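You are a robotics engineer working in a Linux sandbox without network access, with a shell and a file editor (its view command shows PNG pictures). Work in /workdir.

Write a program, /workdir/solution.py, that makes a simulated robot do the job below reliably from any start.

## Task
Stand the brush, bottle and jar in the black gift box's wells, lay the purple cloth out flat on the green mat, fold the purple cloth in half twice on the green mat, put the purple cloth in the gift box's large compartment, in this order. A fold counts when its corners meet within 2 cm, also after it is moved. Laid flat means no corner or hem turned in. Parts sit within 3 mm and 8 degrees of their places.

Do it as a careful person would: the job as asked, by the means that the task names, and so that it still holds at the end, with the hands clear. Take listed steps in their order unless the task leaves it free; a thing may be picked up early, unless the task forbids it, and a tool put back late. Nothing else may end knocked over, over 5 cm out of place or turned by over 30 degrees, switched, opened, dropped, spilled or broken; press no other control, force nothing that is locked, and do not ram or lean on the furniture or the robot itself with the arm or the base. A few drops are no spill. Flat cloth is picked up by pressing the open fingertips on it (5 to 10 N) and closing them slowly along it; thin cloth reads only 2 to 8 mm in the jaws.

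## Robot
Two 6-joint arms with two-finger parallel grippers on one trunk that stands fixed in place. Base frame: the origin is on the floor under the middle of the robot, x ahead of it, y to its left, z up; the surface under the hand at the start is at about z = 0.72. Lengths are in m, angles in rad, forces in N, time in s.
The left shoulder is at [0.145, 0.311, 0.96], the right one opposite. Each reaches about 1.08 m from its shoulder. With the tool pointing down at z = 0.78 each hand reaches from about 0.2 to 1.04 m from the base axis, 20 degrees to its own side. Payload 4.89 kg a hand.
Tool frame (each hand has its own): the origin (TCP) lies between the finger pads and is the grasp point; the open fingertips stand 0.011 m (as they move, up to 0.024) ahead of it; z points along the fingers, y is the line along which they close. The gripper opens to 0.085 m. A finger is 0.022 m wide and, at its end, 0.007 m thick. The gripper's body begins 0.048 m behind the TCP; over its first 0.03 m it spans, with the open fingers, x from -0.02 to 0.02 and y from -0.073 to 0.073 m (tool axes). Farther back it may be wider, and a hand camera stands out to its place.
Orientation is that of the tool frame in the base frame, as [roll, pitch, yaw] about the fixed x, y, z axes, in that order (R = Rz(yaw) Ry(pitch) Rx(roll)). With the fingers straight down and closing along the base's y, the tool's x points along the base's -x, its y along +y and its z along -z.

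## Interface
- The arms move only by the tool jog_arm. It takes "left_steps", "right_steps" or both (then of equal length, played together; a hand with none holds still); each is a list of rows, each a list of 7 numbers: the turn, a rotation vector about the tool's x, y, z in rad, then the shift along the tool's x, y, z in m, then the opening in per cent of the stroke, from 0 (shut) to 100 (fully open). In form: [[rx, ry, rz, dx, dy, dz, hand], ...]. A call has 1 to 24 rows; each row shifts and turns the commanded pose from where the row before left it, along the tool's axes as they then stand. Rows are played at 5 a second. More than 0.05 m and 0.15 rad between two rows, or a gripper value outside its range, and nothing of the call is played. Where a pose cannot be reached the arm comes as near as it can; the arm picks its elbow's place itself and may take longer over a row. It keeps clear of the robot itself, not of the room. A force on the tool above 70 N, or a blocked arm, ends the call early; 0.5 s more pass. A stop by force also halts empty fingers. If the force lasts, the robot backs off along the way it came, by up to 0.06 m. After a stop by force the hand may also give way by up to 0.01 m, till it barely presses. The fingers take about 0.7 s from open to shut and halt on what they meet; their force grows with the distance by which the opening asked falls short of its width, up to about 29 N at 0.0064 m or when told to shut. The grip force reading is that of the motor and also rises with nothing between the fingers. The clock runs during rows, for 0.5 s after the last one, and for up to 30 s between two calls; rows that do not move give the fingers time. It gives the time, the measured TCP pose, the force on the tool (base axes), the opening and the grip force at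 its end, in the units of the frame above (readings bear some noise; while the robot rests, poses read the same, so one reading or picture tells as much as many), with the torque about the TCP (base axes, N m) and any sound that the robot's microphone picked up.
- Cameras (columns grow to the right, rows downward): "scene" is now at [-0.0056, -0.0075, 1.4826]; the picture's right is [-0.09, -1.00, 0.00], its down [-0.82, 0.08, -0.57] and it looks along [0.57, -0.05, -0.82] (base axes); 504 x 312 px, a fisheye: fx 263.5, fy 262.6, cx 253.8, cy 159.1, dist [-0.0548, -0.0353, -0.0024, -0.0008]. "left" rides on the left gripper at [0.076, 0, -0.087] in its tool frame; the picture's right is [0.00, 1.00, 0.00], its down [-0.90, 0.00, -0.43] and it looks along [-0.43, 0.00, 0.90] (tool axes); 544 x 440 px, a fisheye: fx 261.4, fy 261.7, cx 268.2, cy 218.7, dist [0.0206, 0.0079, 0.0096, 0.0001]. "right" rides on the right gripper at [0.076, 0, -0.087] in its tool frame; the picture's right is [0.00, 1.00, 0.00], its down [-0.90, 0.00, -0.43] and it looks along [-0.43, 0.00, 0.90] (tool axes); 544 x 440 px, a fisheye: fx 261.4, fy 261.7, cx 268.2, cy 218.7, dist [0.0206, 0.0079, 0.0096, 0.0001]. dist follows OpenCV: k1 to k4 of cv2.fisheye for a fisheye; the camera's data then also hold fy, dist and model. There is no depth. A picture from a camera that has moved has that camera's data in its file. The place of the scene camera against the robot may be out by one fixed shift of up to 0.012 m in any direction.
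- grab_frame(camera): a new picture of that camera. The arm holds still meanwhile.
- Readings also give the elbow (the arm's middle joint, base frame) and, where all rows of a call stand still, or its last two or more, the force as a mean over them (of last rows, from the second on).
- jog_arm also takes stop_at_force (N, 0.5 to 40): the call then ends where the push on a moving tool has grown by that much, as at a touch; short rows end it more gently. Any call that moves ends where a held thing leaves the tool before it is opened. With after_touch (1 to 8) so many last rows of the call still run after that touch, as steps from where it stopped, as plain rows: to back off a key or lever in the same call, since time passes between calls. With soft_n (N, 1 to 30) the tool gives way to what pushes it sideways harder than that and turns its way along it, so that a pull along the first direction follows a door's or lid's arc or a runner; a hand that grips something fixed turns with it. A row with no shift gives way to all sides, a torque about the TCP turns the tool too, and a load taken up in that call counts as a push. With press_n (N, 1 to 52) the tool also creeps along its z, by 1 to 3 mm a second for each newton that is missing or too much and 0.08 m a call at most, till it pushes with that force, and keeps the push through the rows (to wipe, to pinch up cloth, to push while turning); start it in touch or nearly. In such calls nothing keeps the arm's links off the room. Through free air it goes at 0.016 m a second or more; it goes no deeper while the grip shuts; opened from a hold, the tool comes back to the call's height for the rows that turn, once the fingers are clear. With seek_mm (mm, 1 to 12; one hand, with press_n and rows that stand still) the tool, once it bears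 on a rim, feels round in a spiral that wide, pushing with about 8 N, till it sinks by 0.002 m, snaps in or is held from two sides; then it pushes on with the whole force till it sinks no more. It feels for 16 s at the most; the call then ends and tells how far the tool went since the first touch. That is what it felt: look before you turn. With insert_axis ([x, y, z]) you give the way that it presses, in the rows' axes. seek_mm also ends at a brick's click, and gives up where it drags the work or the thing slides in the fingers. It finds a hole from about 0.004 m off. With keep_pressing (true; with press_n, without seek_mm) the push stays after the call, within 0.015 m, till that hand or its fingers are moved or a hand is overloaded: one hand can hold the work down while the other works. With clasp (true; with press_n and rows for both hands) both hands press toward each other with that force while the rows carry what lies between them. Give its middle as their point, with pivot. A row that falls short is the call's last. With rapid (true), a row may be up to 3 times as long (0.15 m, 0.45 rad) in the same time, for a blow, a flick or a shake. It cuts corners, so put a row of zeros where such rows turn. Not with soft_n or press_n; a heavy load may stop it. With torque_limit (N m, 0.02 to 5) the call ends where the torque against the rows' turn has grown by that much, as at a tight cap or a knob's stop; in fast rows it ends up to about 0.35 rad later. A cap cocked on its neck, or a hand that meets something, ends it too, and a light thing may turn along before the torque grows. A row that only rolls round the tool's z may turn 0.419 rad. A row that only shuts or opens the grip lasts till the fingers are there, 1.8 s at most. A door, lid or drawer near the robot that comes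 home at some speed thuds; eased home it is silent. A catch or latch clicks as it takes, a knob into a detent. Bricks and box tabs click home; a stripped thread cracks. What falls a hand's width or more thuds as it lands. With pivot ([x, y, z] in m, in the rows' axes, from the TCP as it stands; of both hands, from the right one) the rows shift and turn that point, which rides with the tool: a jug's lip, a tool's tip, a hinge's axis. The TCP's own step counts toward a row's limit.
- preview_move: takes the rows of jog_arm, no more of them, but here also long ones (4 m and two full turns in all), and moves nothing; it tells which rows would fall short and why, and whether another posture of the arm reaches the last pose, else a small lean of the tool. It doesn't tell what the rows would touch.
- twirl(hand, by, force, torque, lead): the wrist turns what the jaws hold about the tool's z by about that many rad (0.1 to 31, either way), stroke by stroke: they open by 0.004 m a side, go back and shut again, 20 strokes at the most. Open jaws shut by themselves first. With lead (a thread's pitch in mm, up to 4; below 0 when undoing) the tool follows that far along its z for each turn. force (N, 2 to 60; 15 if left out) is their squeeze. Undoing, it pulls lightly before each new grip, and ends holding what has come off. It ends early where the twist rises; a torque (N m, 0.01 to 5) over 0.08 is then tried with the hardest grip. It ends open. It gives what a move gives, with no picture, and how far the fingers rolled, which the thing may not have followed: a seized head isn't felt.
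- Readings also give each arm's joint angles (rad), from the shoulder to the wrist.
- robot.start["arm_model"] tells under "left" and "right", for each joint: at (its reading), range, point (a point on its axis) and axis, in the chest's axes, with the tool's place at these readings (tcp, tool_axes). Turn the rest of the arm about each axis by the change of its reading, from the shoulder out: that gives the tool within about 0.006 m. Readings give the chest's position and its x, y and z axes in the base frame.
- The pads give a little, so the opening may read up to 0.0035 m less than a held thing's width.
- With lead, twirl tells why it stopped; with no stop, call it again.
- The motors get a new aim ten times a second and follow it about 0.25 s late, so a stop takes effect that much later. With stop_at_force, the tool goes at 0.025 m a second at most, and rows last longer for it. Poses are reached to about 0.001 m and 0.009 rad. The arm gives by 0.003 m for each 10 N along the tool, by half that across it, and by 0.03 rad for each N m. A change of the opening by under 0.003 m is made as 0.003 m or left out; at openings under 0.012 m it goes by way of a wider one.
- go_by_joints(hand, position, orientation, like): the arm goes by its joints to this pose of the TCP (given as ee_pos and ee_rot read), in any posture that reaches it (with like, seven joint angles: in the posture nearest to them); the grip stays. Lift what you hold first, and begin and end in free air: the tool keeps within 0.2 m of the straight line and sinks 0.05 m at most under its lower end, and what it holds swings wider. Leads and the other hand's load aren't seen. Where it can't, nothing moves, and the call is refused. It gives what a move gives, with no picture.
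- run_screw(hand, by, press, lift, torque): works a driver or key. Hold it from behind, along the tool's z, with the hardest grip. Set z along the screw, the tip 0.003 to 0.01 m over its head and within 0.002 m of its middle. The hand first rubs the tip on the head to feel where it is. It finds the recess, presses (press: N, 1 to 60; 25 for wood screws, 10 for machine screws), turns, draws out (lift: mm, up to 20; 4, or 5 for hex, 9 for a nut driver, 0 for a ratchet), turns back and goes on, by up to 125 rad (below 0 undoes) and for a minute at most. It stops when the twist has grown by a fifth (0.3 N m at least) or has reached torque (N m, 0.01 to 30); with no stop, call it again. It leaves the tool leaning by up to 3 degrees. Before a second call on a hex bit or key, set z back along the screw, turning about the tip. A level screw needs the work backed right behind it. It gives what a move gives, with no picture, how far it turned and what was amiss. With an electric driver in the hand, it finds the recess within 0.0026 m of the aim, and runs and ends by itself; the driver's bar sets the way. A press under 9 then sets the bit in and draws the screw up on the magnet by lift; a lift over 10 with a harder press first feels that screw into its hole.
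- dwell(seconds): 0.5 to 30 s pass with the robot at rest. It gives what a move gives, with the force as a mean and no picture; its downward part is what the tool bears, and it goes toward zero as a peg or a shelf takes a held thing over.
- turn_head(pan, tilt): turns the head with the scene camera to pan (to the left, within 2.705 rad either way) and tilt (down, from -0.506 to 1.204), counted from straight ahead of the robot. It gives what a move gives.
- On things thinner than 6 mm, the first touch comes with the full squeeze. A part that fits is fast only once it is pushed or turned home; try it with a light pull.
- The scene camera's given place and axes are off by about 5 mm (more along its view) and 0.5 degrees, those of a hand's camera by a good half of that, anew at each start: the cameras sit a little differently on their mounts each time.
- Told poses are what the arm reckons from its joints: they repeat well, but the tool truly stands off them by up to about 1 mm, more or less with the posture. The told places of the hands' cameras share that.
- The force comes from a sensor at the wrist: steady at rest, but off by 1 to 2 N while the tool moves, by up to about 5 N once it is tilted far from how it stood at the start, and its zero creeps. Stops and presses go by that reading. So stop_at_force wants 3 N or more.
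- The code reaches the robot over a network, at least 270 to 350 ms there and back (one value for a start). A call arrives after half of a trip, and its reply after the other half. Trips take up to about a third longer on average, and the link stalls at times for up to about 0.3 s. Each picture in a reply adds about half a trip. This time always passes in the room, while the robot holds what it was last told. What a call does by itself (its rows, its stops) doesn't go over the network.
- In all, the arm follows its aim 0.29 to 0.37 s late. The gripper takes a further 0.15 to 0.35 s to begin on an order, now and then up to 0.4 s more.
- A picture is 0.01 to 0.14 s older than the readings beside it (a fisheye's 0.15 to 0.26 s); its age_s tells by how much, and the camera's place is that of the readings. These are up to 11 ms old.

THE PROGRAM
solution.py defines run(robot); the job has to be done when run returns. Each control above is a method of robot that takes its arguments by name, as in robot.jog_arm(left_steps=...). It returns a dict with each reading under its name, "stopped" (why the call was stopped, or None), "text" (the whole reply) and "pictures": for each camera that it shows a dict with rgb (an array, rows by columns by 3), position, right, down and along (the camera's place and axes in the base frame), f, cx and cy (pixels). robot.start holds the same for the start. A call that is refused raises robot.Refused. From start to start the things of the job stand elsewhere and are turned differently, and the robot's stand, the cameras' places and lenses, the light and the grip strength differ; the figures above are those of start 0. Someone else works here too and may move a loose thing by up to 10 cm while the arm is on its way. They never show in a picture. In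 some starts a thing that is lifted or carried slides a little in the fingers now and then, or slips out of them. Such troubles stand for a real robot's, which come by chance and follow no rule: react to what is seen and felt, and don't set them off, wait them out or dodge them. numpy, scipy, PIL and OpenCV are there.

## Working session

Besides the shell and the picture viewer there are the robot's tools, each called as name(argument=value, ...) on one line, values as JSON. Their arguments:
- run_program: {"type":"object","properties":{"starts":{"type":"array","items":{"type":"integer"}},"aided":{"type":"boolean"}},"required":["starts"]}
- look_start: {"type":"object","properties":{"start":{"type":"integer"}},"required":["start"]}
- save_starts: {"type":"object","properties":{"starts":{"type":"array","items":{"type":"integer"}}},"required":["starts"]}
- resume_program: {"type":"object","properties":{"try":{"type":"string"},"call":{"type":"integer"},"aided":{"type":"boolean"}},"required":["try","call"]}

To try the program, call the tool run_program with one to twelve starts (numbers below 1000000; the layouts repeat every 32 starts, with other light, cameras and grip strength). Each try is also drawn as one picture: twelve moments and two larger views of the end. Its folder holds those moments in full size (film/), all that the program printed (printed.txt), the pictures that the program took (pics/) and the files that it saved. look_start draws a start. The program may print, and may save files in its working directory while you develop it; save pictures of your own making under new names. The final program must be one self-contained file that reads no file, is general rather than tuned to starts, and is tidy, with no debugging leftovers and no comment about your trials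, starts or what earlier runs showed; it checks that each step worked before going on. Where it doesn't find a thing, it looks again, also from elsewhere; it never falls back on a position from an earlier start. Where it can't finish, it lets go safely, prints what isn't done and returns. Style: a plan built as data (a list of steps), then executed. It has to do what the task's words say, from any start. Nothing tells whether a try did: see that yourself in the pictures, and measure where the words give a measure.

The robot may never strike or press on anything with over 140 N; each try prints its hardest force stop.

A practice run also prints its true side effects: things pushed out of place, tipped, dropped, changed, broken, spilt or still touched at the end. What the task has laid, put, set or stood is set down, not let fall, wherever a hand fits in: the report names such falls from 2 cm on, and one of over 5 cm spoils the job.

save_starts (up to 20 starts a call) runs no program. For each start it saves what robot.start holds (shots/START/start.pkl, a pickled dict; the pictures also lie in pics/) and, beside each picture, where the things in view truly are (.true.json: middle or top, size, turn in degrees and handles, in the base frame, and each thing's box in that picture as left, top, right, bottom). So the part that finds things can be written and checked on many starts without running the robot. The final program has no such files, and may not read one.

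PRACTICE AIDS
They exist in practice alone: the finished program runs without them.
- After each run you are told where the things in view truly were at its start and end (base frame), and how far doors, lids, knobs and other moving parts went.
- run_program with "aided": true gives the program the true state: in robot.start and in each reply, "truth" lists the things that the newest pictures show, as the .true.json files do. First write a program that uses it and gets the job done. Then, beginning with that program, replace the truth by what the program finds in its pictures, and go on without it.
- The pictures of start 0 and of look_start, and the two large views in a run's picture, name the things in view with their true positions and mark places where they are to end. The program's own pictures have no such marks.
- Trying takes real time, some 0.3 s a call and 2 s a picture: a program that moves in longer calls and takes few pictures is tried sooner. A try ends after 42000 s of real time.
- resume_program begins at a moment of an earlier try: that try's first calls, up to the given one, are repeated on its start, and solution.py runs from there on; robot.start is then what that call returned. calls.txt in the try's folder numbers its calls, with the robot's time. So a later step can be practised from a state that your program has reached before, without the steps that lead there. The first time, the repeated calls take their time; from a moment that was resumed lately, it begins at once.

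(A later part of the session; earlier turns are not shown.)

View /workdir/v/a.png

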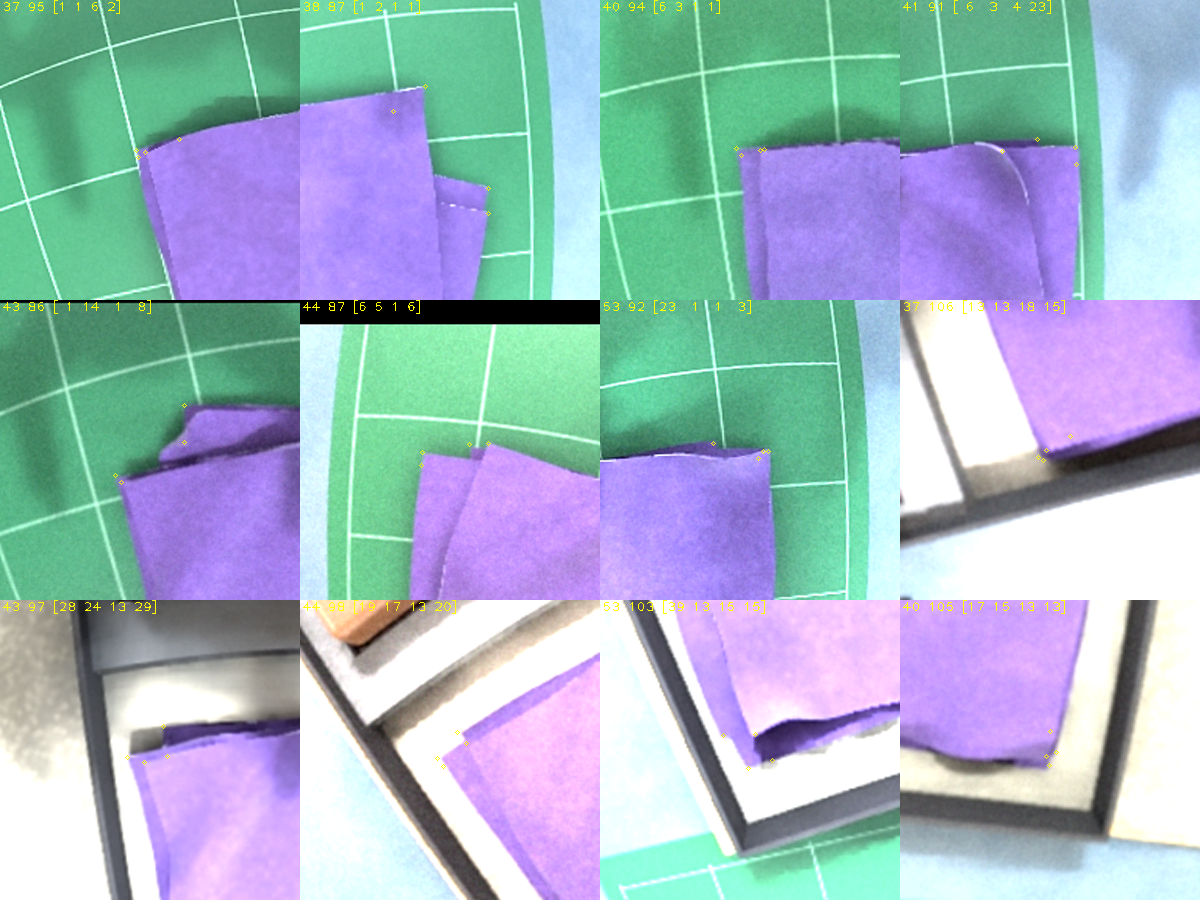

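```bash
cd /workdir && for s in 37 38 40 41 43 44 53 83; do echo "== $s"; awk '/STEP put/{p=1} p' runs/022_start$s/log.txt | grep -m4 "press\|shut\|nip\|pinched3" | cut -c8-150; done; FLOW=1 python dev/grid.py 022 200 "folded2|pinched3" 41,83,37,44,43,53 | tail -1
```

```text
== 37
     press (0, 0.0, 0.002) [('left', [-0.6, 0.2, 0.9], [-0.01, 0.01, -0.01], 0.0091, 0.0404)]
     shut [('left', [-1.6, 0.0, 1.2], 0.0044, 0.0036)]
     nip [('left', [-1.56, 0.35, -0.0], 0.0036, 42.0)]
     pinched3 v 100 [0.0036] [[-131, 70, -18], [-115, 73, -18], [-128, 72, -13], [-132, 73, -17]]
== 38
     press (0, 0.0, 0.002) [('right', [-0.6, -1.0, 2.3], [0.05, -0.14, -0.04], 0.0035, 0.0404)]
     shut [('right', [-1.4, -0.3, 0.9], 0.0053, 0.0076)]
     nip [('right', [1.46, -0.0, 0.0], 0.0032, 36.9)]
     pinched3 v 92 [0.0032] [[-130, -50, -19], [-131, -40, -18], [-100, -87, -19], [-92, -79, -19]]
== 40
     press (0, 0.0, 0.002) [('left', [-0.7, 0.7, -1.2], [-0.05, -0.22, -0.08], 0.0147, 0.0401)]
     shut [('left', [-1.4, 0.6, 2.8], 0.0076, 0.0036)]
     nip [('left', [-1.55, 0.6, 0.01], 0.0032, 21.7)]
     pinched3 v 99 [0.0032] [[-121, 73, -15], [-128, 71, -18], [-130, 74, -20], [-119, 72, -20]]
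== 41
     press (0, 0.0, 0.002) [('right', [0.8, 0.9, 1.0], [-0.13, 0.0, -0.08], 0.0089, 0.04)]
     shut [('right', [-1.3, 1.1, 3.1], 0.006, 0.0019)]
     nip [('right', [1.52, 0.35, -0.02], 0.0019, 38.9)]
     pinched3 v 96 [0.0019] [[-126, -67, -14], [-141, -54, -18], [-141, -61, -16], [-106, -63, 0]]
== 43
     press (0, 0.0, 0.002) [('right', [1.5, 0.5, 1.0], [-0.09, 0.08, -0.02], 0.0138, 0.0402)]
     shut [('right', [0.5, 0.9, 1.3], 0.0053, 0.0062)]
     nip [('right', [1.51, 0.6, -0.03], 0.0062, 6.9)]
     pinched3 v 91 [0.0062] [[-137, 63, -17], [-106, 71, -6], [-106, 87, -19], [-131, 60, -9]]
== 44
     press (0, 0.0, 0.002) [('right', [1.2, 0.0, 2.2], [-0.02, 0.17, 0.0], 0.0147, 0.0405)]
     shut [('right', [0.4, 0.3, 2.5], 0.0065, 0.0048)]
     nip [('right', [1.5, 0.6, -0.04], 0.0043, 2.7)]
     pinched3 v 92 [0.0043] [[-141, 70, -15], [-141, 65, -16], [-124, 75, -19], [-119, 78, -14]]
== 53
     press (0, 0.0, 0.002) [('right', [-0.8, -0.6, 2.6], [0.07, -0.12, 0.02], 0.0042, 0.0405)]
     shut [('right', [-0.2, -0.9, 0.2], 0.0057, 0.0041)]
     nip [('right', [1.55, -0.0, 0.0], 0.0036, 11.5)]
     pinched3 v 97 [0.0036] [[-113, -65, 6], [-109, -73, -19], [-127, -64, -19], [-128, -67, -17]]
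== 83
     press (0, 0.0, 0.002) [('right', [-0.9, -1.0, 0.5], [0.17, -0.11, 0.06], 0.0188, 0.0405)]
     shut [('right', [-1.0, -0.7, 3.8], 0.0157, 0.0019)]
     nip [('right', [-1.41, 0.34, 0.06], 0.0019, 11.9)]
     pinched3 v 124 [0.0019] [[-106, 62, -24], [-73, 90, -28], [-127, 49, -28], [-120, 27, -26]]
(2000, 400)
```

View /workdir/v/a.png

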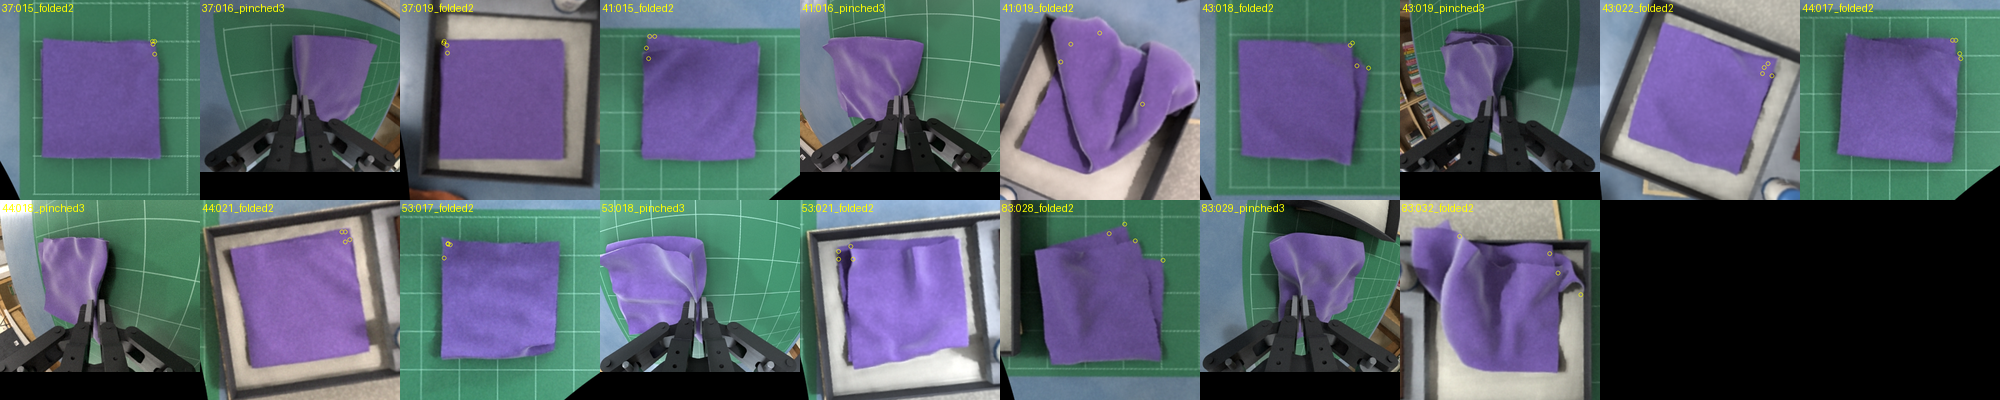

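```bash
cd /workdir && for s in 32 46 49 43 47 41; do echo "== $s"; grep -A1 "rough v" runs/022_start$s/log.txt | grep -v "^--" | paste - - | sed -E 's/ +/ /g' | awk '{print}' | python -c "
import sys,re,ast
for l in sys.stdin:
    m=re.search(r'^ ?([\d.]+) rough v \d+ open ([\d.]+) top (\d+) sides (\[.*?\]) dg (\[.*?\]) (\[\[.*\]\]).*seen ([\d.]+) (\[.*?\]) gaps (\[.*?\]) (\[.*?\]) flaw ([\d.]+)',l)
    print(m[1],m[2],m[4],m[5],'h',[c[2] for c in ast.literal_eval(m[6])],'faults',m[10],m[11])
"; done; grep -n "def mat_corners" -A32 dev/things.py
```

```text
== 32
855.2 0.95 [277 286 276 278] [415 373] h [5, 6, 1, 1] faults [ 5 7 4 18] 17.7
== 46
== 49
644.0 0.95 [270 282 276 264] [392 381] h [1, 3, 6, 1] faults [ 9 6 4 21] 24.5
671.4 0.97 [276 291 277 275] [403 388] h [1, 4, 2, 1] faults [ 9 3 2 18] 17.8
697.8 0.98 [273 293 284 276] [403 392] h [1, 4, 3, 1] faults [ 8 3 2 14] 15.5
724.0 0.97 [270 293 284 271] [402 389] h [1, 3, 3, 1] faults [ 8 3 3 13] 17.5
749.3 0.97 [270 294 284 274] [403 390] h [1, 3, 2, 1] faults [ 8 3 3 13] 19.1
797.3 0.96 [277 280 283 269] [402 382] h [1, 4, 4, 1] faults [ 2 0 15 9] 17.4
822.9 0.98 [279 287 283 275] [405 389] h [1, 3, 5, 1] faults [ 4 1 10 9] 12.7
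847.9 0.95 [267 286 275 265] [385 388] h [1, 5, 7, 1] faults [ 6 4 16 10] 22.2
875.0 0.97 [267 293 282 275] [396 394] h [1, 4, 6, 1] faults [ 4 3 10 9] 19.5
== 43
554.0 0.94 [265 273 287 283] [391 393] h [6, 11, 13, 4] faults [ 9 7 0 14] 14.4
583.3 0.96 [274 290 291 283] [402 403] h [6, 13, 9, 5] faults [5 3 4 1] 11.9
612.7 0.96 [279 289 292 283] [403 405] h [5, 13, 9, 4] faults [5 3 5 2] 8.3
642.2 0.96 [280 289 291 284] [404 405] h [5, 13, 9, 4] faults [4 3 2 5] 7.1
== 47
561.0 0.97 [285 289 277 285] [395 408] h [4, 3, 1, 3] faults [ 6 2 8 12] 13.5
590.0 0.97 [288 291 284 286] [401 412] h [4, 3, 1, 3] faults [4 1 8 9] 9.3
608.8 0.98 [286 294 292 286] [408 411] h [4, 4, 1, 3] faults [6 2 4 6] 6.5
== 41
555.3 0.95 [285 292 293 284] [420 396] h [1, 6, 2, 13] faults [-1 2 3 1] 5.0
579.1 0.97 [286 295 292 287] [419 401] h [1, 5, 2, 14] faults [-1 1 1 4] 3.9
13:def mat_corners(views):
14-    """The mat's corners as the views show them together, or None."""
15-    chart = Chart((0.6, 0.0), 0.9, 0.004)
16-    green = np.any([view.shows(chart.points) & (view.sample(greenness(view), chart.points) > 0) for view in views], 0)
17-    for outline, area in chart.patches(ndimage.binary_opening(ndimage.binary_closing(green), iterations=3))[:1]:
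18-        corners = rectangle_round(outline)
19-        sides = np.linalg.norm(corners - np.roll(corners, 1, 0), axis=1)
20-        if area > 0.11 and 0.37 < sides.min() and sides.max() < 0.5:
21-            return corners
22-    return None
23-
24-
25-def colour_cast(views):
26-    """By how much a camera's red and blue are off, as told by the mat's green in its views."""
27-    samples = [np.stack(view.tints()[:2], -1)[ndimage.binary_erosion(greenness(view) > 0, iterations=2)] for view in views]
28-    return tuple(np.clip(np.median(np.vstack(samples + [MAT_GREEN]), 0) - MAT_GREEN, -0.15, 0.15).tolist())
29-
30-
31-def mount_error(views, centre):
32-    """How a hand's camera sits off its told place: what makes the mat's lines fall together in its views."""
33-    points = Chart(centre, 0.2, 0.002).points
34-    on_mat = np.array([view.shows(points) & ndimage.binary_erosion(
35-        ndimage.binary_closing(view.sample(greenness(view), points) > 0, iterations=2), iterations=5) for view in views])
36-    used = on_mat & (on_mat.sum(0) > 1)
37-    error = np.zeros(6)
38-    for blur in (0.005, 0.002, 0.001):
39-        lines = []
40-        for view in views:
41-            light, width = view.tints()[2], blur * view.focal[0] / (view.place[2] - TABLE)
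42-            ridges = cv2.morphologyEx(light, cv2.MORPH_TOPHAT, np.ones((5, 5), np.uint8))
43-            lines.append(cv2.GaussianBlur(ridges, (0, 0), width))
44-
45-        def misfit(x):
```

```bash
cd /workdir && FLOW=1 python dev/grid.py 022 200 "heap|kite|hem|rough" 32,46,49 | tail -1; grep "best hem\|span\|TROUBLE" runs/022_start46/log.txt | cut -c1-110
```

```text
(2000, 800)
 397.2      span 0.228 0.276
 422.5      best hem 3.0 idle 0 (0.18, array([1., 0.]), np.float64(1.27))
 448.4      span 0.223 0.298
 533.0      span 0.158 0.192
 560.3      best hem 0.88 idle 0 (0.2, array([-1., -0.]), np.float64(0.59))
 586.9      span 0.198 0.231
 608.9      best hem 1.46 idle 0 (1.5, array([-1., -0.]), np.float64(0.88))
 635.1      span 0.182 0.213
 657.7      best hem 1.05 idle 1 (-1.49, array([-1., -0.]), np.float64(0.34))
 682.9 TROUBLE the purple cloth slipped from the fingers
 732.0      span 0.167 0.181
 816.0      span 0.168 0.174
 840.2      best hem 1.22 idle 0 (1.8, array([-1., -0.]), np.float64(0.35))
 870.7      span 0.194 0.217
```

View /workdir/v/a.png

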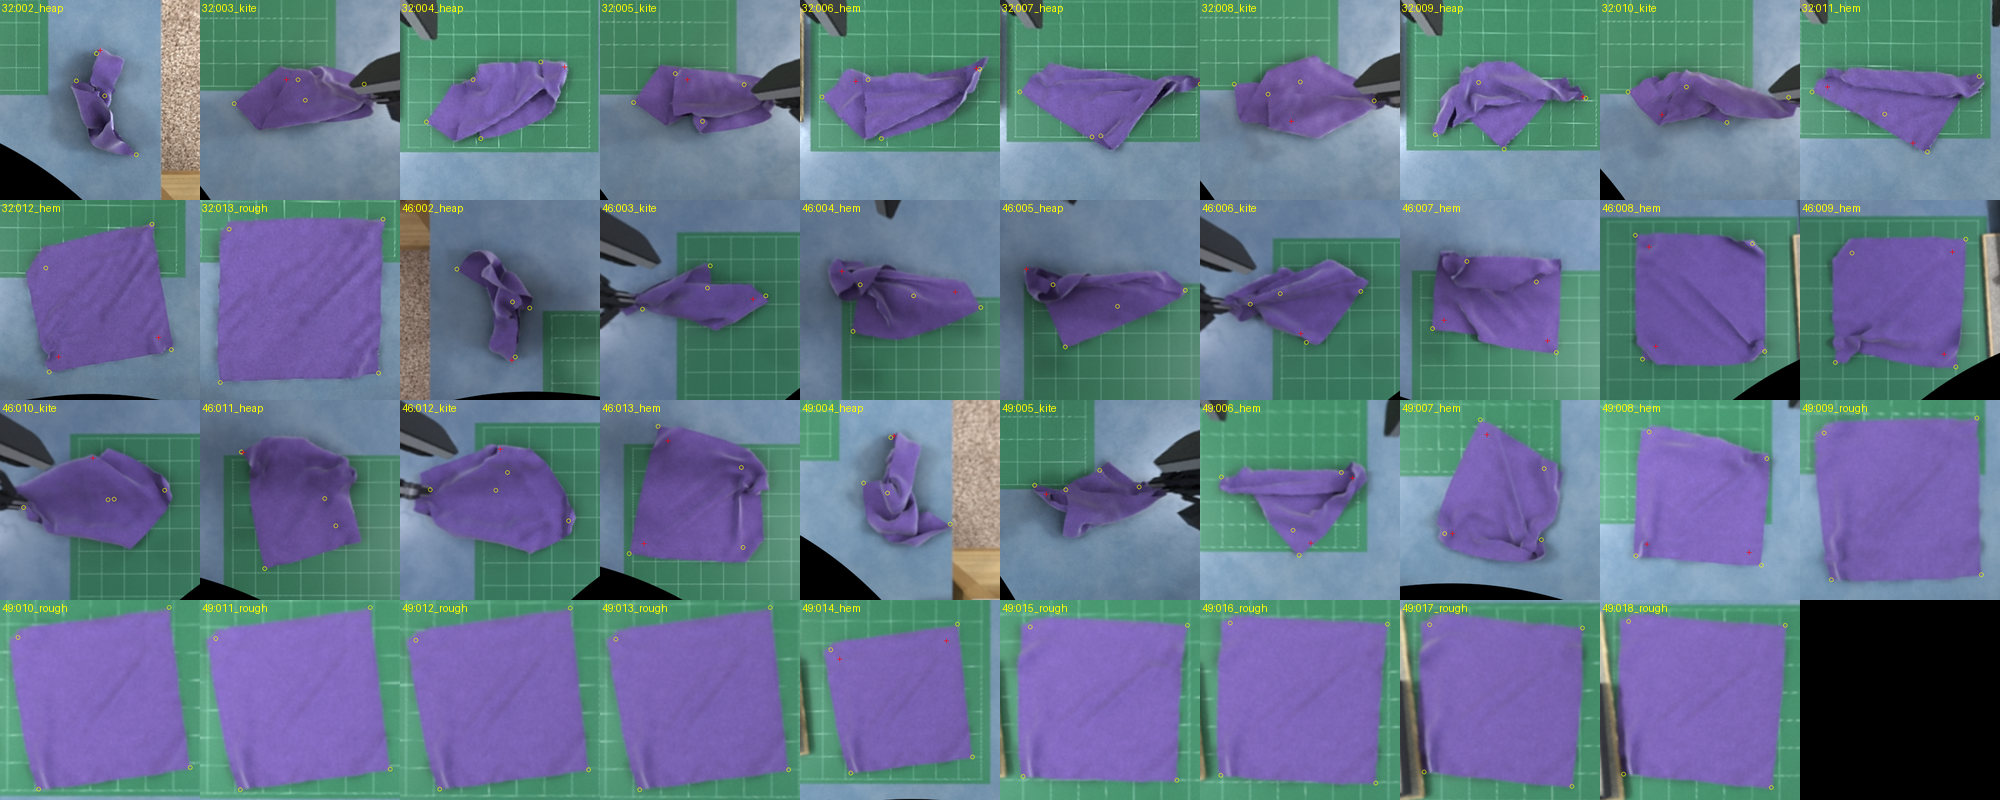

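```bash
cd /workdir; cat dev/mk.sh; cat dev/e17.py; cat dev/fold.py; cat dev/plan.py
```

```text
#!/bin/sh
cd /workdir && cat dev/core.py dev/dbg.py dev/things.py dev/sheet.py dev/arms.py dev/room.py dev/parts.py dev/pinch.py dev/cloth.py dev/fold.py dev/plan.py dev/$1.py > solution.py && python -m pyflakes solution.py 2>/dev/null | head; python -c "import ast;ast.parse(open('/workdir/solution.py').read())"

ORDER = [32, 37, 38, 40, 41, 43, 44, 46, 47, 49, 83, 53]
K = ORDER.index(START) if START in ORDER else 0


def variant(k):
    tip = [0.6, 0.35, 0.0, 0.6, 0.35, 0.6, 0.6, 0.35, 0.0, 0.6, 0.35, 0.0][k % 12]
    return {"budget": 520, "cap": 1e9, "edge": k % 2, "lenient": True, "iron": k // 2 % 2, "tip": tip, "box tip": min(tip, 0.45),
            "fold2": (0.05, 10, 0.026, 0.0078)}


V = variant(K)


def run(robot):
    DBG.log(V)
    try:
        room = Workplace(robot)
        DBG.arms = room.arms; DBG.note(robot.start)
        plan = make_plan(room)
        DBG.log("undone", carry_out(plan, room))
        for cycle in range(2):
            if time.time() - DBG.t0 > 4300:
                break
            V.update(variant(K + 1 + cycle), budget=330, cap=1e9)
            DBG.log("CYCLE", V)
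            DBG.log("undone", carry_out(plan[5:9], room))
        room.park()
    except (Trouble, SystemExit) as t:
        DBG.log('END', t)
    except Exception:
        DBG.log(traceback.format_exc()); print('crash')
    DBG.log('real', time.time() - DBG.t0)

# ---------------------------------------------------------------- folding and stowing the cloth

class Spoilt(Trouble):
    """The cloth is out of shape, and has to be laid out afresh."""


class Folder:
    """Folds the flat cloth twice and puts it in the box.

    Lifted by a ridge on the line of the fold, the cloth hangs doubled, and is laid down so. The fingers are
    tipped back as they lay it, for the cloth keeps a sharp bend.
    """

    def __init__(self, hands):
        self.hands, self.room, self.arms = hands, hands.room, hands.arms
        self.folds = []          # the sides of the cloth on which its folds lie
        self.hang = 0.132        # how far the cloth reaches from the fingers that hold its fold
        self.tip = 0.0           # how far the fingers were tipped as they laid the last fold
        self.outline = None

    def second_fold_cost(self, middle, line, tip):
        """How awkward it is to pinch the cloth, folded once, at both ends of a line; allowing for it to lie a little further off."""
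        pinches = [Pinch(middle + 0.012 * unit(middle) + side * 0.05 * line, leftward(line), 0.05) for side in (1, -1)]
        left, right = sorted(pinches, key=lambda pinch: -pinch.place @ leftward(unit(middle)))
        return np.clip(self.hands.best_poses(dict(left=left, right=right))[0] - 0.65, 0, 9)

    def stowing_cost(self, middle, spine, tip):
        """How awkward it is to take the cloth, folded twice, by its spine."""
        ways = self.hands.pinch_poses(self.room.box_hand, Pinch(middle + 0.07 * spine, -spine, 0.04, tip=tip), 0.0, np.zeros(2))
        return min((cost for cost, _ in ways), default=3.0)

    def warping(self, places, height, turns, lead, tip):
        """How ill the arms can hold a ridge over these places, turned and tipped so."""
        turns = {hand: tipped(turn, lead, tip) for hand, turn in turns.items()}
        leg = {hand: self.hands.leaning(hand, xy, height, turns[hand], line=lead) for hand, xy in places.items()}
        leans = [q[4:] - turns[hand][1:] for hand, q in leg.items()]
        return sum(4 * abs(lean @ leftward(lead)) + 1.5 * max(lean @ lead, 0) for lean in leans) + self.hands.awkward(leg, leftward(lead))

    def best_laying(self, places, turns, width, run, most, sequel):
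        """Where the hands are to end as they lay the held cloth down, the way to lead it, their tip, and its middle's place.

        `sequel` tells how well that suits the step that follows.
        """
        room, options, best = self.room, [], (np.inf,)
        between, obstacles = np.mean(list(places.values()), 0), room.obstacles()
        for side, *offset in itertools.product((1, -1), np.linspace(-0.132, 0.132, 12), np.linspace(-0.14, 0.14, 11)):
            lead, spot = side * leftward(unit(places["left"] - between)), room.spot(*offset)
            inside = room.within_mat(spot + [a * SIDE / 4 * lead + b * width / 2 * leftward(lead) for a in (1, -1) for b in (1, -1)])
            free = free_from(obstacles, spot - lead * run / 2, lead, (SIDE / 4 + 0.02 + run / 2, width / 2))
            cost = 25 * max(0.03 - inside, 0) + 200 * max(0.012 - inside, 0) + 40 * max(0.03 - free, 0) + 0.5 * length(spot - room.HANDY * room.out)
            options += [(cost + 1.5 * (most - tip), lead, tip, spot) for tip in {most, most / 2, 0.0}]
        for cost, lead, tip, spot in sorted(options, key=lambda each: each[0]):
            ends = {hand: xy + spot + lead * (self.hang - SIDE / 4) - between for hand, xy in places.items()}
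            for weight, back, height, share in ((0.8, 0.0, 0.003, 1), (0.7, self.hang + run + 0.02, self.hang + 0.03, 0), (0.4, -0.05, 0.03, 1)):
                if cost < best[0] - 0.05:
                    cost += weight * self.warping({hand: xy - back * lead for hand, xy in ends.items()}, height, turns, lead, share * tip)
            cost += sequel(spot, lead, tip) if cost < best[0] - 0.05 else 0.0
            if cost < best[0] - 0.05:
                best = (cost, ends, lead, tip, spot)
        DBG.log("     laying", round(best[0], 2), "lead", best[2], "tip", best[3], "at", best[4])  # dbg
        return best[1:]

    def hem_reaches(self, hand):
        """How far the cloth is seen to reach to either side of the ridge that the hands hold."""
        view, here = self.arms.look(hand), self.hands.fingertips(hand)[:2]
        inward, steps = unit(self.hands.fingertips(OTHER[hand])[:2] - here), np.arange(0.09, 0.175, 0.001)
        lines = here + np.arange(0, 0.045, 0.005)[:, None, None] * inward
        reaches = []
        for side in (1, -1):
            points = at_height(lines + side * steps[:, None] * leftward(inward), TABLE + 0.004)
            shown = view.shows(points)[:, 25:60].all(1)
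            if shown.any():
                reaches.append(steps[0] + 0.001 * np.median((view.sample(purpleness(view), points) > 0).sum(1)[shown]))
        return reaches

    def fold_pinches(self, outline, way, insets, opening):
        """Pinches near both ends of the line that halves the cloth along `way`."""
        first, second = outline.halving(way)
        line = unit(second - first)
        return self.hands.easiest([Pinch(place, leftward(line), opening) for place in (first + insets[0] * line, second - insets[1] * line)])

    def take_fold(self, outline, pinches, how):
        """Pinch up a ridge on the line of the fold, and see that as much cloth lies to either side of it."""
        hands = self.hands
        DBG.log("     take fold", pinches["left"].opening, tuple(how), round(hands.best_poses(pinches)[0], 2))  # dbg
        hands.pinch(pinches, outline, how=how)
        reaches = np.array([reach for hand in HANDS for reach in self.hem_reaches(hand)] or [self.hang])
        DBG.rel("pinched", self.arms, HANDS, pinches["left"].inward, True); DBG.log("     reaches", (reaches * 1000).round())  # dbg
        if np.ptp(reaches) > 0.017 or not 0.12 < reaches.mean() < 0.145:
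            hands.unpinch({hand: pinch.inward for hand, pinch in pinches.items()}, 0.06, 0.0)
            raise Trouble("the fingers did not catch the line of the fold")
        self.hang = reaches.mean() - 0.002

    def lay_doubled(self, width, run, low, most, sequel):
        """Lift the cloth by the ridge that the hands hold, and lay it on the mat with that fold ahead.

        Its hems are first drawn along for `run`, which takes the slack out of the lower layer.
        """
        arms, hands, hang = self.arms, self.hands, self.hang
        places, turns = {hand: hands.fingertips(hand)[:2] for hand in HANDS}, {hand: arms.pose(hand)[3:] for hand in HANDS}
        ends, lead, tip, hands.seen_at = self.best_laying(places, turns, width, run, most, sequel)
        low = max(0.002, low - 0.007 * np.sin(tip))
        path = [(hang + run + 0.02, hang + 0.03), (hang + run, hang), (hang + 0.55 * run, hang - 0.009, 0.2 * tip),
                (hang + 0.05 * run, hang - 0.02, 0.5 * tip), (0.65 * hang, 0.55 * hang, 0.9 * tip), (0.043, 0.03, tip),
                (0.022, low + 0.002, tip), (0.0, low, tip)]
        lifted, legs = hands.legs(places, turns, lead, [(0.0, hang + 0.03)], line=lead), hands.legs(ends, turns, lead, path, line=lead)
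        hands.carry(lifted + legs[:1], step=0.025, rest=3)
        DBG.rel("hanging", arms, HANDS, lead, True)  # dbg
        hands.carry(legs[1:], step=0.025)
        DBG.rel("carried", arms, HANDS, lead, True); DBG.log("       lean", [(arms.pose(hand)[4:] @ np.c_[lead, leftward(lead)]).round(2) for hand in HANDS], [hands.fingertips(hand).round(4) for hand in HANDS])  # dbg
        self.folds, self.tip = self.folds + [lead], tip
        return ends, turns

    def look_folded(self, z=TABLE):
        """The folded cloth's outline, and its size across its last fold and along it."""
        count = len(self.folds)
        self.outline = self.hands.find(0.32 - 0.06 * count, turns=(-1.2, 1.2), z=z + 0.0025 * count)
        DBG.state("folded%d" % count, self.room, self.outline, 0.23 - 0.05 * count); DBG.folded(count, self.folds[-1])  # dbg
        return [length(np.subtract(*self.outline.halving(way))) for way in (self.folds[-1], leftward(self.folds[-1]))]

    def look_at_packet(self, z=TABLE):
        """See that the layers of the cloth, folded twice, lie on each other."""
        sizes = self.look_folded(z)
        neat = 0.134 < min(sizes) and max(sizes) < 0.16 and self.outline.gaps.max() < 0.012
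        DBG.log("     neat", neat); neat = neat or V["lenient"]  # dbg
        if not neat:
            raise Spoilt("the corners of the purple cloth do not meet")

    def fold_once(self, attempt):
        room, hands = self.room, self.hands
        self.folds, outline = [], hands.find()
        DBG.state("flat", room, outline, 0.18)  # dbg
        if outline.flaw() > (0.013 if attempt else 0.02) or room.within_mat(outline.points) < 0:
            raise Spoilt("the purple cloth no longer lies flat on the mat")
        options = [self.fold_pinches(outline, way, (0.02, 0.02), 0.046) for way in (room.out, room.left)]
        self.take_fold(outline, options[hands.best_poses(options[0])[1] is None], Nip(7, 0.026, 0.0045 / (1 + attempt)))
        ends, turns = self.lay_doubled(SIDE, 0.09, 0.004, 0.68, self.second_fold_cost)
        if V["iron"]:
            self.arms.set_grips(dict.fromkeys(HANDS, 0.014))
            self.arms.move({hand: [leg[hand] for leg in hands.legs(ends, turns, self.folds[0], [(-0.018, 0.005, self.tip)], opening=0.014, line=self.folds[0])] for hand in HANDS}, step=0.008)
            legs = hands.legs(ends, turns, self.folds[0], [(-0.02, 0.005), (-0.02, 0.0035), (-0.05, 0.0035), (-0.05, 0.05)], opening=0.04, line=self.folds[0])
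            self.arms.move({hand: [leg[hand] for leg in legs] for hand in HANDS}, dict.fromkeys(HANDS, 0.04), step=0.012)
        else:
            hands.let_go(HANDS, 0.014, 0.04 * self.folds[0], 0.003)
        across, along = self.look_folded()
        if not (0.138 < across < 0.158 and 0.275 < along < 0.308):
            raise Spoilt("the first fold is askew")

    def fold_again(self, attempt):
        hands = self.hands
        if len(self.folds) != 1:
            raise Spoilt("the second fold was broken off")
        if attempt:
            self.look_folded()
        pinches = self.fold_pinches(self.outline, self.folds[0], (0.026, 0.02), V["fold2"][0])
        self.take_fold(self.outline, pinches, Nip(*V["fold2"][1:]))
        self.lay_doubled(SIDE / 2, 0.125, 0.006, V["tip"], self.stowing_cost)
        hands.let_go(HANDS, 0.02, 0.004 * self.folds[1])
        self.look_at_packet()
        DBG.closeup("fold2", hands, self.outline.middle - 0.05 * sum(self.folds), 0.07)  # dbg

    def best_stowing(self, hand, held, hang, aside):
        """Where in the compartment the fingers that hold the spine are to end, their yaw and lean, their tip, and the turn."""
        room, arms, hands = self.room, self.arms, self.hands
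        home, obstacles, options = room.box(COMPARTMENT), room.obstacles(), []
        floor = home[2] - TABLE
        for quarter, margin in itertools.product(range(4), (0.069, 0.078)):
            lead = heading(bearing(room.box.axes[:, 0]) + quarter * np.pi / 2)
            turn = bearing(lead) - bearing(self.folds[1])
            finish = home[:2] + (hang - margin) * lead + aside * leftward(lead)
            holding = np.append(arms.unwound(hand, pose(finish, TABLE, held[0] + turn))[3], turned(UP * turn)[:2, :2] @ held[1:])
            first = hands.reaching(hand, finish - 0.18 * lead, 0.16, holding, line=lead)
            for tip in np.linspace(0, V["box tip"], 4):
                last = hands.leaning(hand, finish, floor + 0.005, tipped(holding, lead, tip), line=lead)
                free = min(arms.clear_of(hand, shifted(last, z=z), opening, obstacles) for opening, z in ((0.0, 0.0), (0.02, 0.002)))
                cost = sum(length(q[4:]) + 2 * abs((q[4:] - holding[1:]) @ leftward(lead)) for q in (first,)) \
                    + 3 * abs((last[4:] - holding[1:]) @ leftward(lead)) + max(last[4:] @ lead, -V["box tip"]) + 0.2 * abs(holding[0] - held[0]) \
                    + 2 * max(arms.twist(hand, last) - 2.5, 0) + 3 * (quarter == 2) + 200 * max(0.004 - free, 0) + 10 * margin + 0.01 * tip
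                options.append((cost, finish, holding, tip, turn, quarter, margin, free, last[4:] @ lead))
        best = min(options, key=lambda each: each[0])
        DBG.log("     stowing", round(best[0], 2), "tip", np.round(best[3:], 3))  # dbg
        return best[1:5]

    def take_spine(self, hand, attempt):
        """Take the packet by its spine, the outer finger sliding under it; returns its hems' middle and the hand's tip."""
        hems, edge = self.outline.halving(self.folds[1])
        spine = self.folds[1] = unit(edge - hems)
        ahead, tip, how = (0.013, self.tip, Nip(0, 0.0, 0.002)) if attempt < 2 else (-0.009, 0.11, Nip(5))
        self.hands.pinch({hand: Pinch(hems + (self.hang + ahead) * spine, -spine, 0.04, 0.02, 0.0, tip)}, self.outline, how=how)
        return hems, tip

    def stow(self, attempt):
        room, arms, hands = self.room, self.arms, self.hands
        hand = min(HANDS, key=lambda hand: max(arms.stretch(hand, pose(xy, TABLE + 0.05)) for xy in (room.box.place, self.outline.middle)))
        DBG.log("     stow hand", hand, "box hand", room.box_hand)  # dbg
        room.find_box(hand)
        if attempt:
            self.look_at_packet()
        hems, tip = self.take_spine(hand, attempt)
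        DBG.rel("pinched3", arms, [hand], self.folds[1], True)  # dbg
        here, home, spine = hands.fingertips(hand)[:2], room.box(COMPARTMENT), self.folds[1]
        hang, floor, held = (here - hems) @ spine, home[2] - TABLE, tipped(arms.pose(hand)[3:], spine, -tip)
        lifted = hands.legs({hand: here}, {hand: held}, spine, [(0.3 * hang, 0.7 * hang, 0.3 * tip), (0.5 * hang, hang + 0.02), (0.5 * hang, hang + 0.12)])
        finish, holding, tip, turn = self.best_stowing(hand, held, hang, (here - hems) @ leftward(spine))
        self.folds = [turned(UP * turn)[:2, :2] @ fold for fold in self.folds]
        lead, wall, low = self.folds[1], hang + 0.026, 0.007 - 0.007 * np.sin(tip)
        path = [(wall + 0.03, hang + 0.11, 0.0), (wall + 0.03, hang + 0.025, 0.0), (wall - 0.015, hang, 0.3), (wall - 0.05, 0.75 * hang, 0.7),
                (0.048, 0.032, 1.0), (0.018, low + 0.005, 1.0), (0.0, low, 1.0)]
        legs = hands.legs({hand: finish}, {hand: holding}, lead, [(back, floor + height, share * tip) for back, height, share in path], line=lead)
        try:
            hands.carry(lifted + legs[:1], step=0.025, rest=2)
            DBG.rel("hanging3", arms, [hand], lead, True)  # dbg
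            hands.draw_out(legs[1:])
        except Trouble as trouble:
            raise Spoilt(trouble) from None
        DBG.rel("carried3", arms, [hand], lead, True)  # dbg
        hands.seen_at = home[:2]
        hands.let_go([hand], max(arms.opening(hand) + 0.011, 0.014), 0.002 * lead, 0.002)
        self.look_at_packet(home[2])
        DBG.log("off lead/left", ((self.outline.middle - home[:2]) @ np.c_[lead, leftward(lead)] * 1000).round()); DBG.closeup("stowed", hands, self.outline.middle - 0.04 * sum(self.folds), 0.125)  # dbg
        if np.abs((room.box.inverse()(at_height(self.outline.points, home[2])) - COMPARTMENT)[:, :2]).max() > 0.1:
            raise Spoilt("the purple cloth does not lie wholly in the compartment")

# ---------------------------------------------------------------- the plan

# `action` is told how often it has just failed. `put_down` frees the hands after a failure.
Step = namedtuple("Step", "aim action tries put_down")

LAY_OUT = "lay the purple cloth out flat on the green mat"


def make_plan(room):
    fitter, hands = Fitter(room), Pincher(room)
    spreader, folder = Spreader(hands), Folder(hands)
    DBG.folder = folder  # dbg
    return [
        Step("find the green mat and the gift box", room.survey, 4, fitter.put_down),
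        Step("calibrate the hands' cameras", room.calibrate, 4, fitter.put_down),
        *(Step(f"stand the {part.name} in its well", functools.partial(fitter.stand, part), 10, fitter.put_down) for part in PARTS),
        Step(LAY_OUT, spreader.lay_flat, 2, spreader.put_down),
        Step("fold the purple cloth in half", folder.fold_once, 4, spreader.put_down),
        Step("fold the purple cloth in half again", folder.fold_again, 4, spreader.put_down),
        Step("put the purple cloth in the large compartment", folder.stow, 4, spreader.put_down),
        Step("see that the parts still stand in their wells", fitter.review, 4, fitter.put_down),
    ]


def carry_out(plan, room):
    """Take the steps in order, going back to laying the cloth out when it is spoilt; returns the aims that were not reached."""
    aims, index, attempt, setbacks = [step.aim for step in plan], 0, 0, 0
    while index < len(plan):
        step = plan[index]
        try:
            DBG.log("STEP", step.aim, attempt, "real", round(time.time() - DBG.t0))  # dbg
            if step.aim == LAY_OUT: V["cap"] = min(V["cap"], DBG.now() + V["budget"])  # dbg
            step.action(attempt)
            index, attempt = index + 1, 0
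        except Trouble as trouble:
            print(f"{step.aim}: {trouble}")
            DBG.log("TROUBLE", trouble)  # dbg
            with contextlib.suppress(Trouble):
                step.put_down()
            if isinstance(trouble, Stuck):
                room.park()
            attempt += 1
            if isinstance(trouble, Spoilt) and setbacks < 6:
                index, attempt, setbacks = aims.index(LAY_OUT), 0, setbacks + 1
            elif attempt == step.tries and step.aim.startswith("stand"): index, attempt = index + 1, 0  # dbg
            elif isinstance(trouble, Spoilt) or attempt == step.tries:
                break
    return aims[index:]


def run(robot):
    room = Workplace(robot)
    DBG.arms = room.arms; DBG.note(robot.start)  # dbg
    undone = carry_out(make_plan(room), room)
    room.park()
    print("Not done: " + "; ".join(undone) if undone else "Done.")
```

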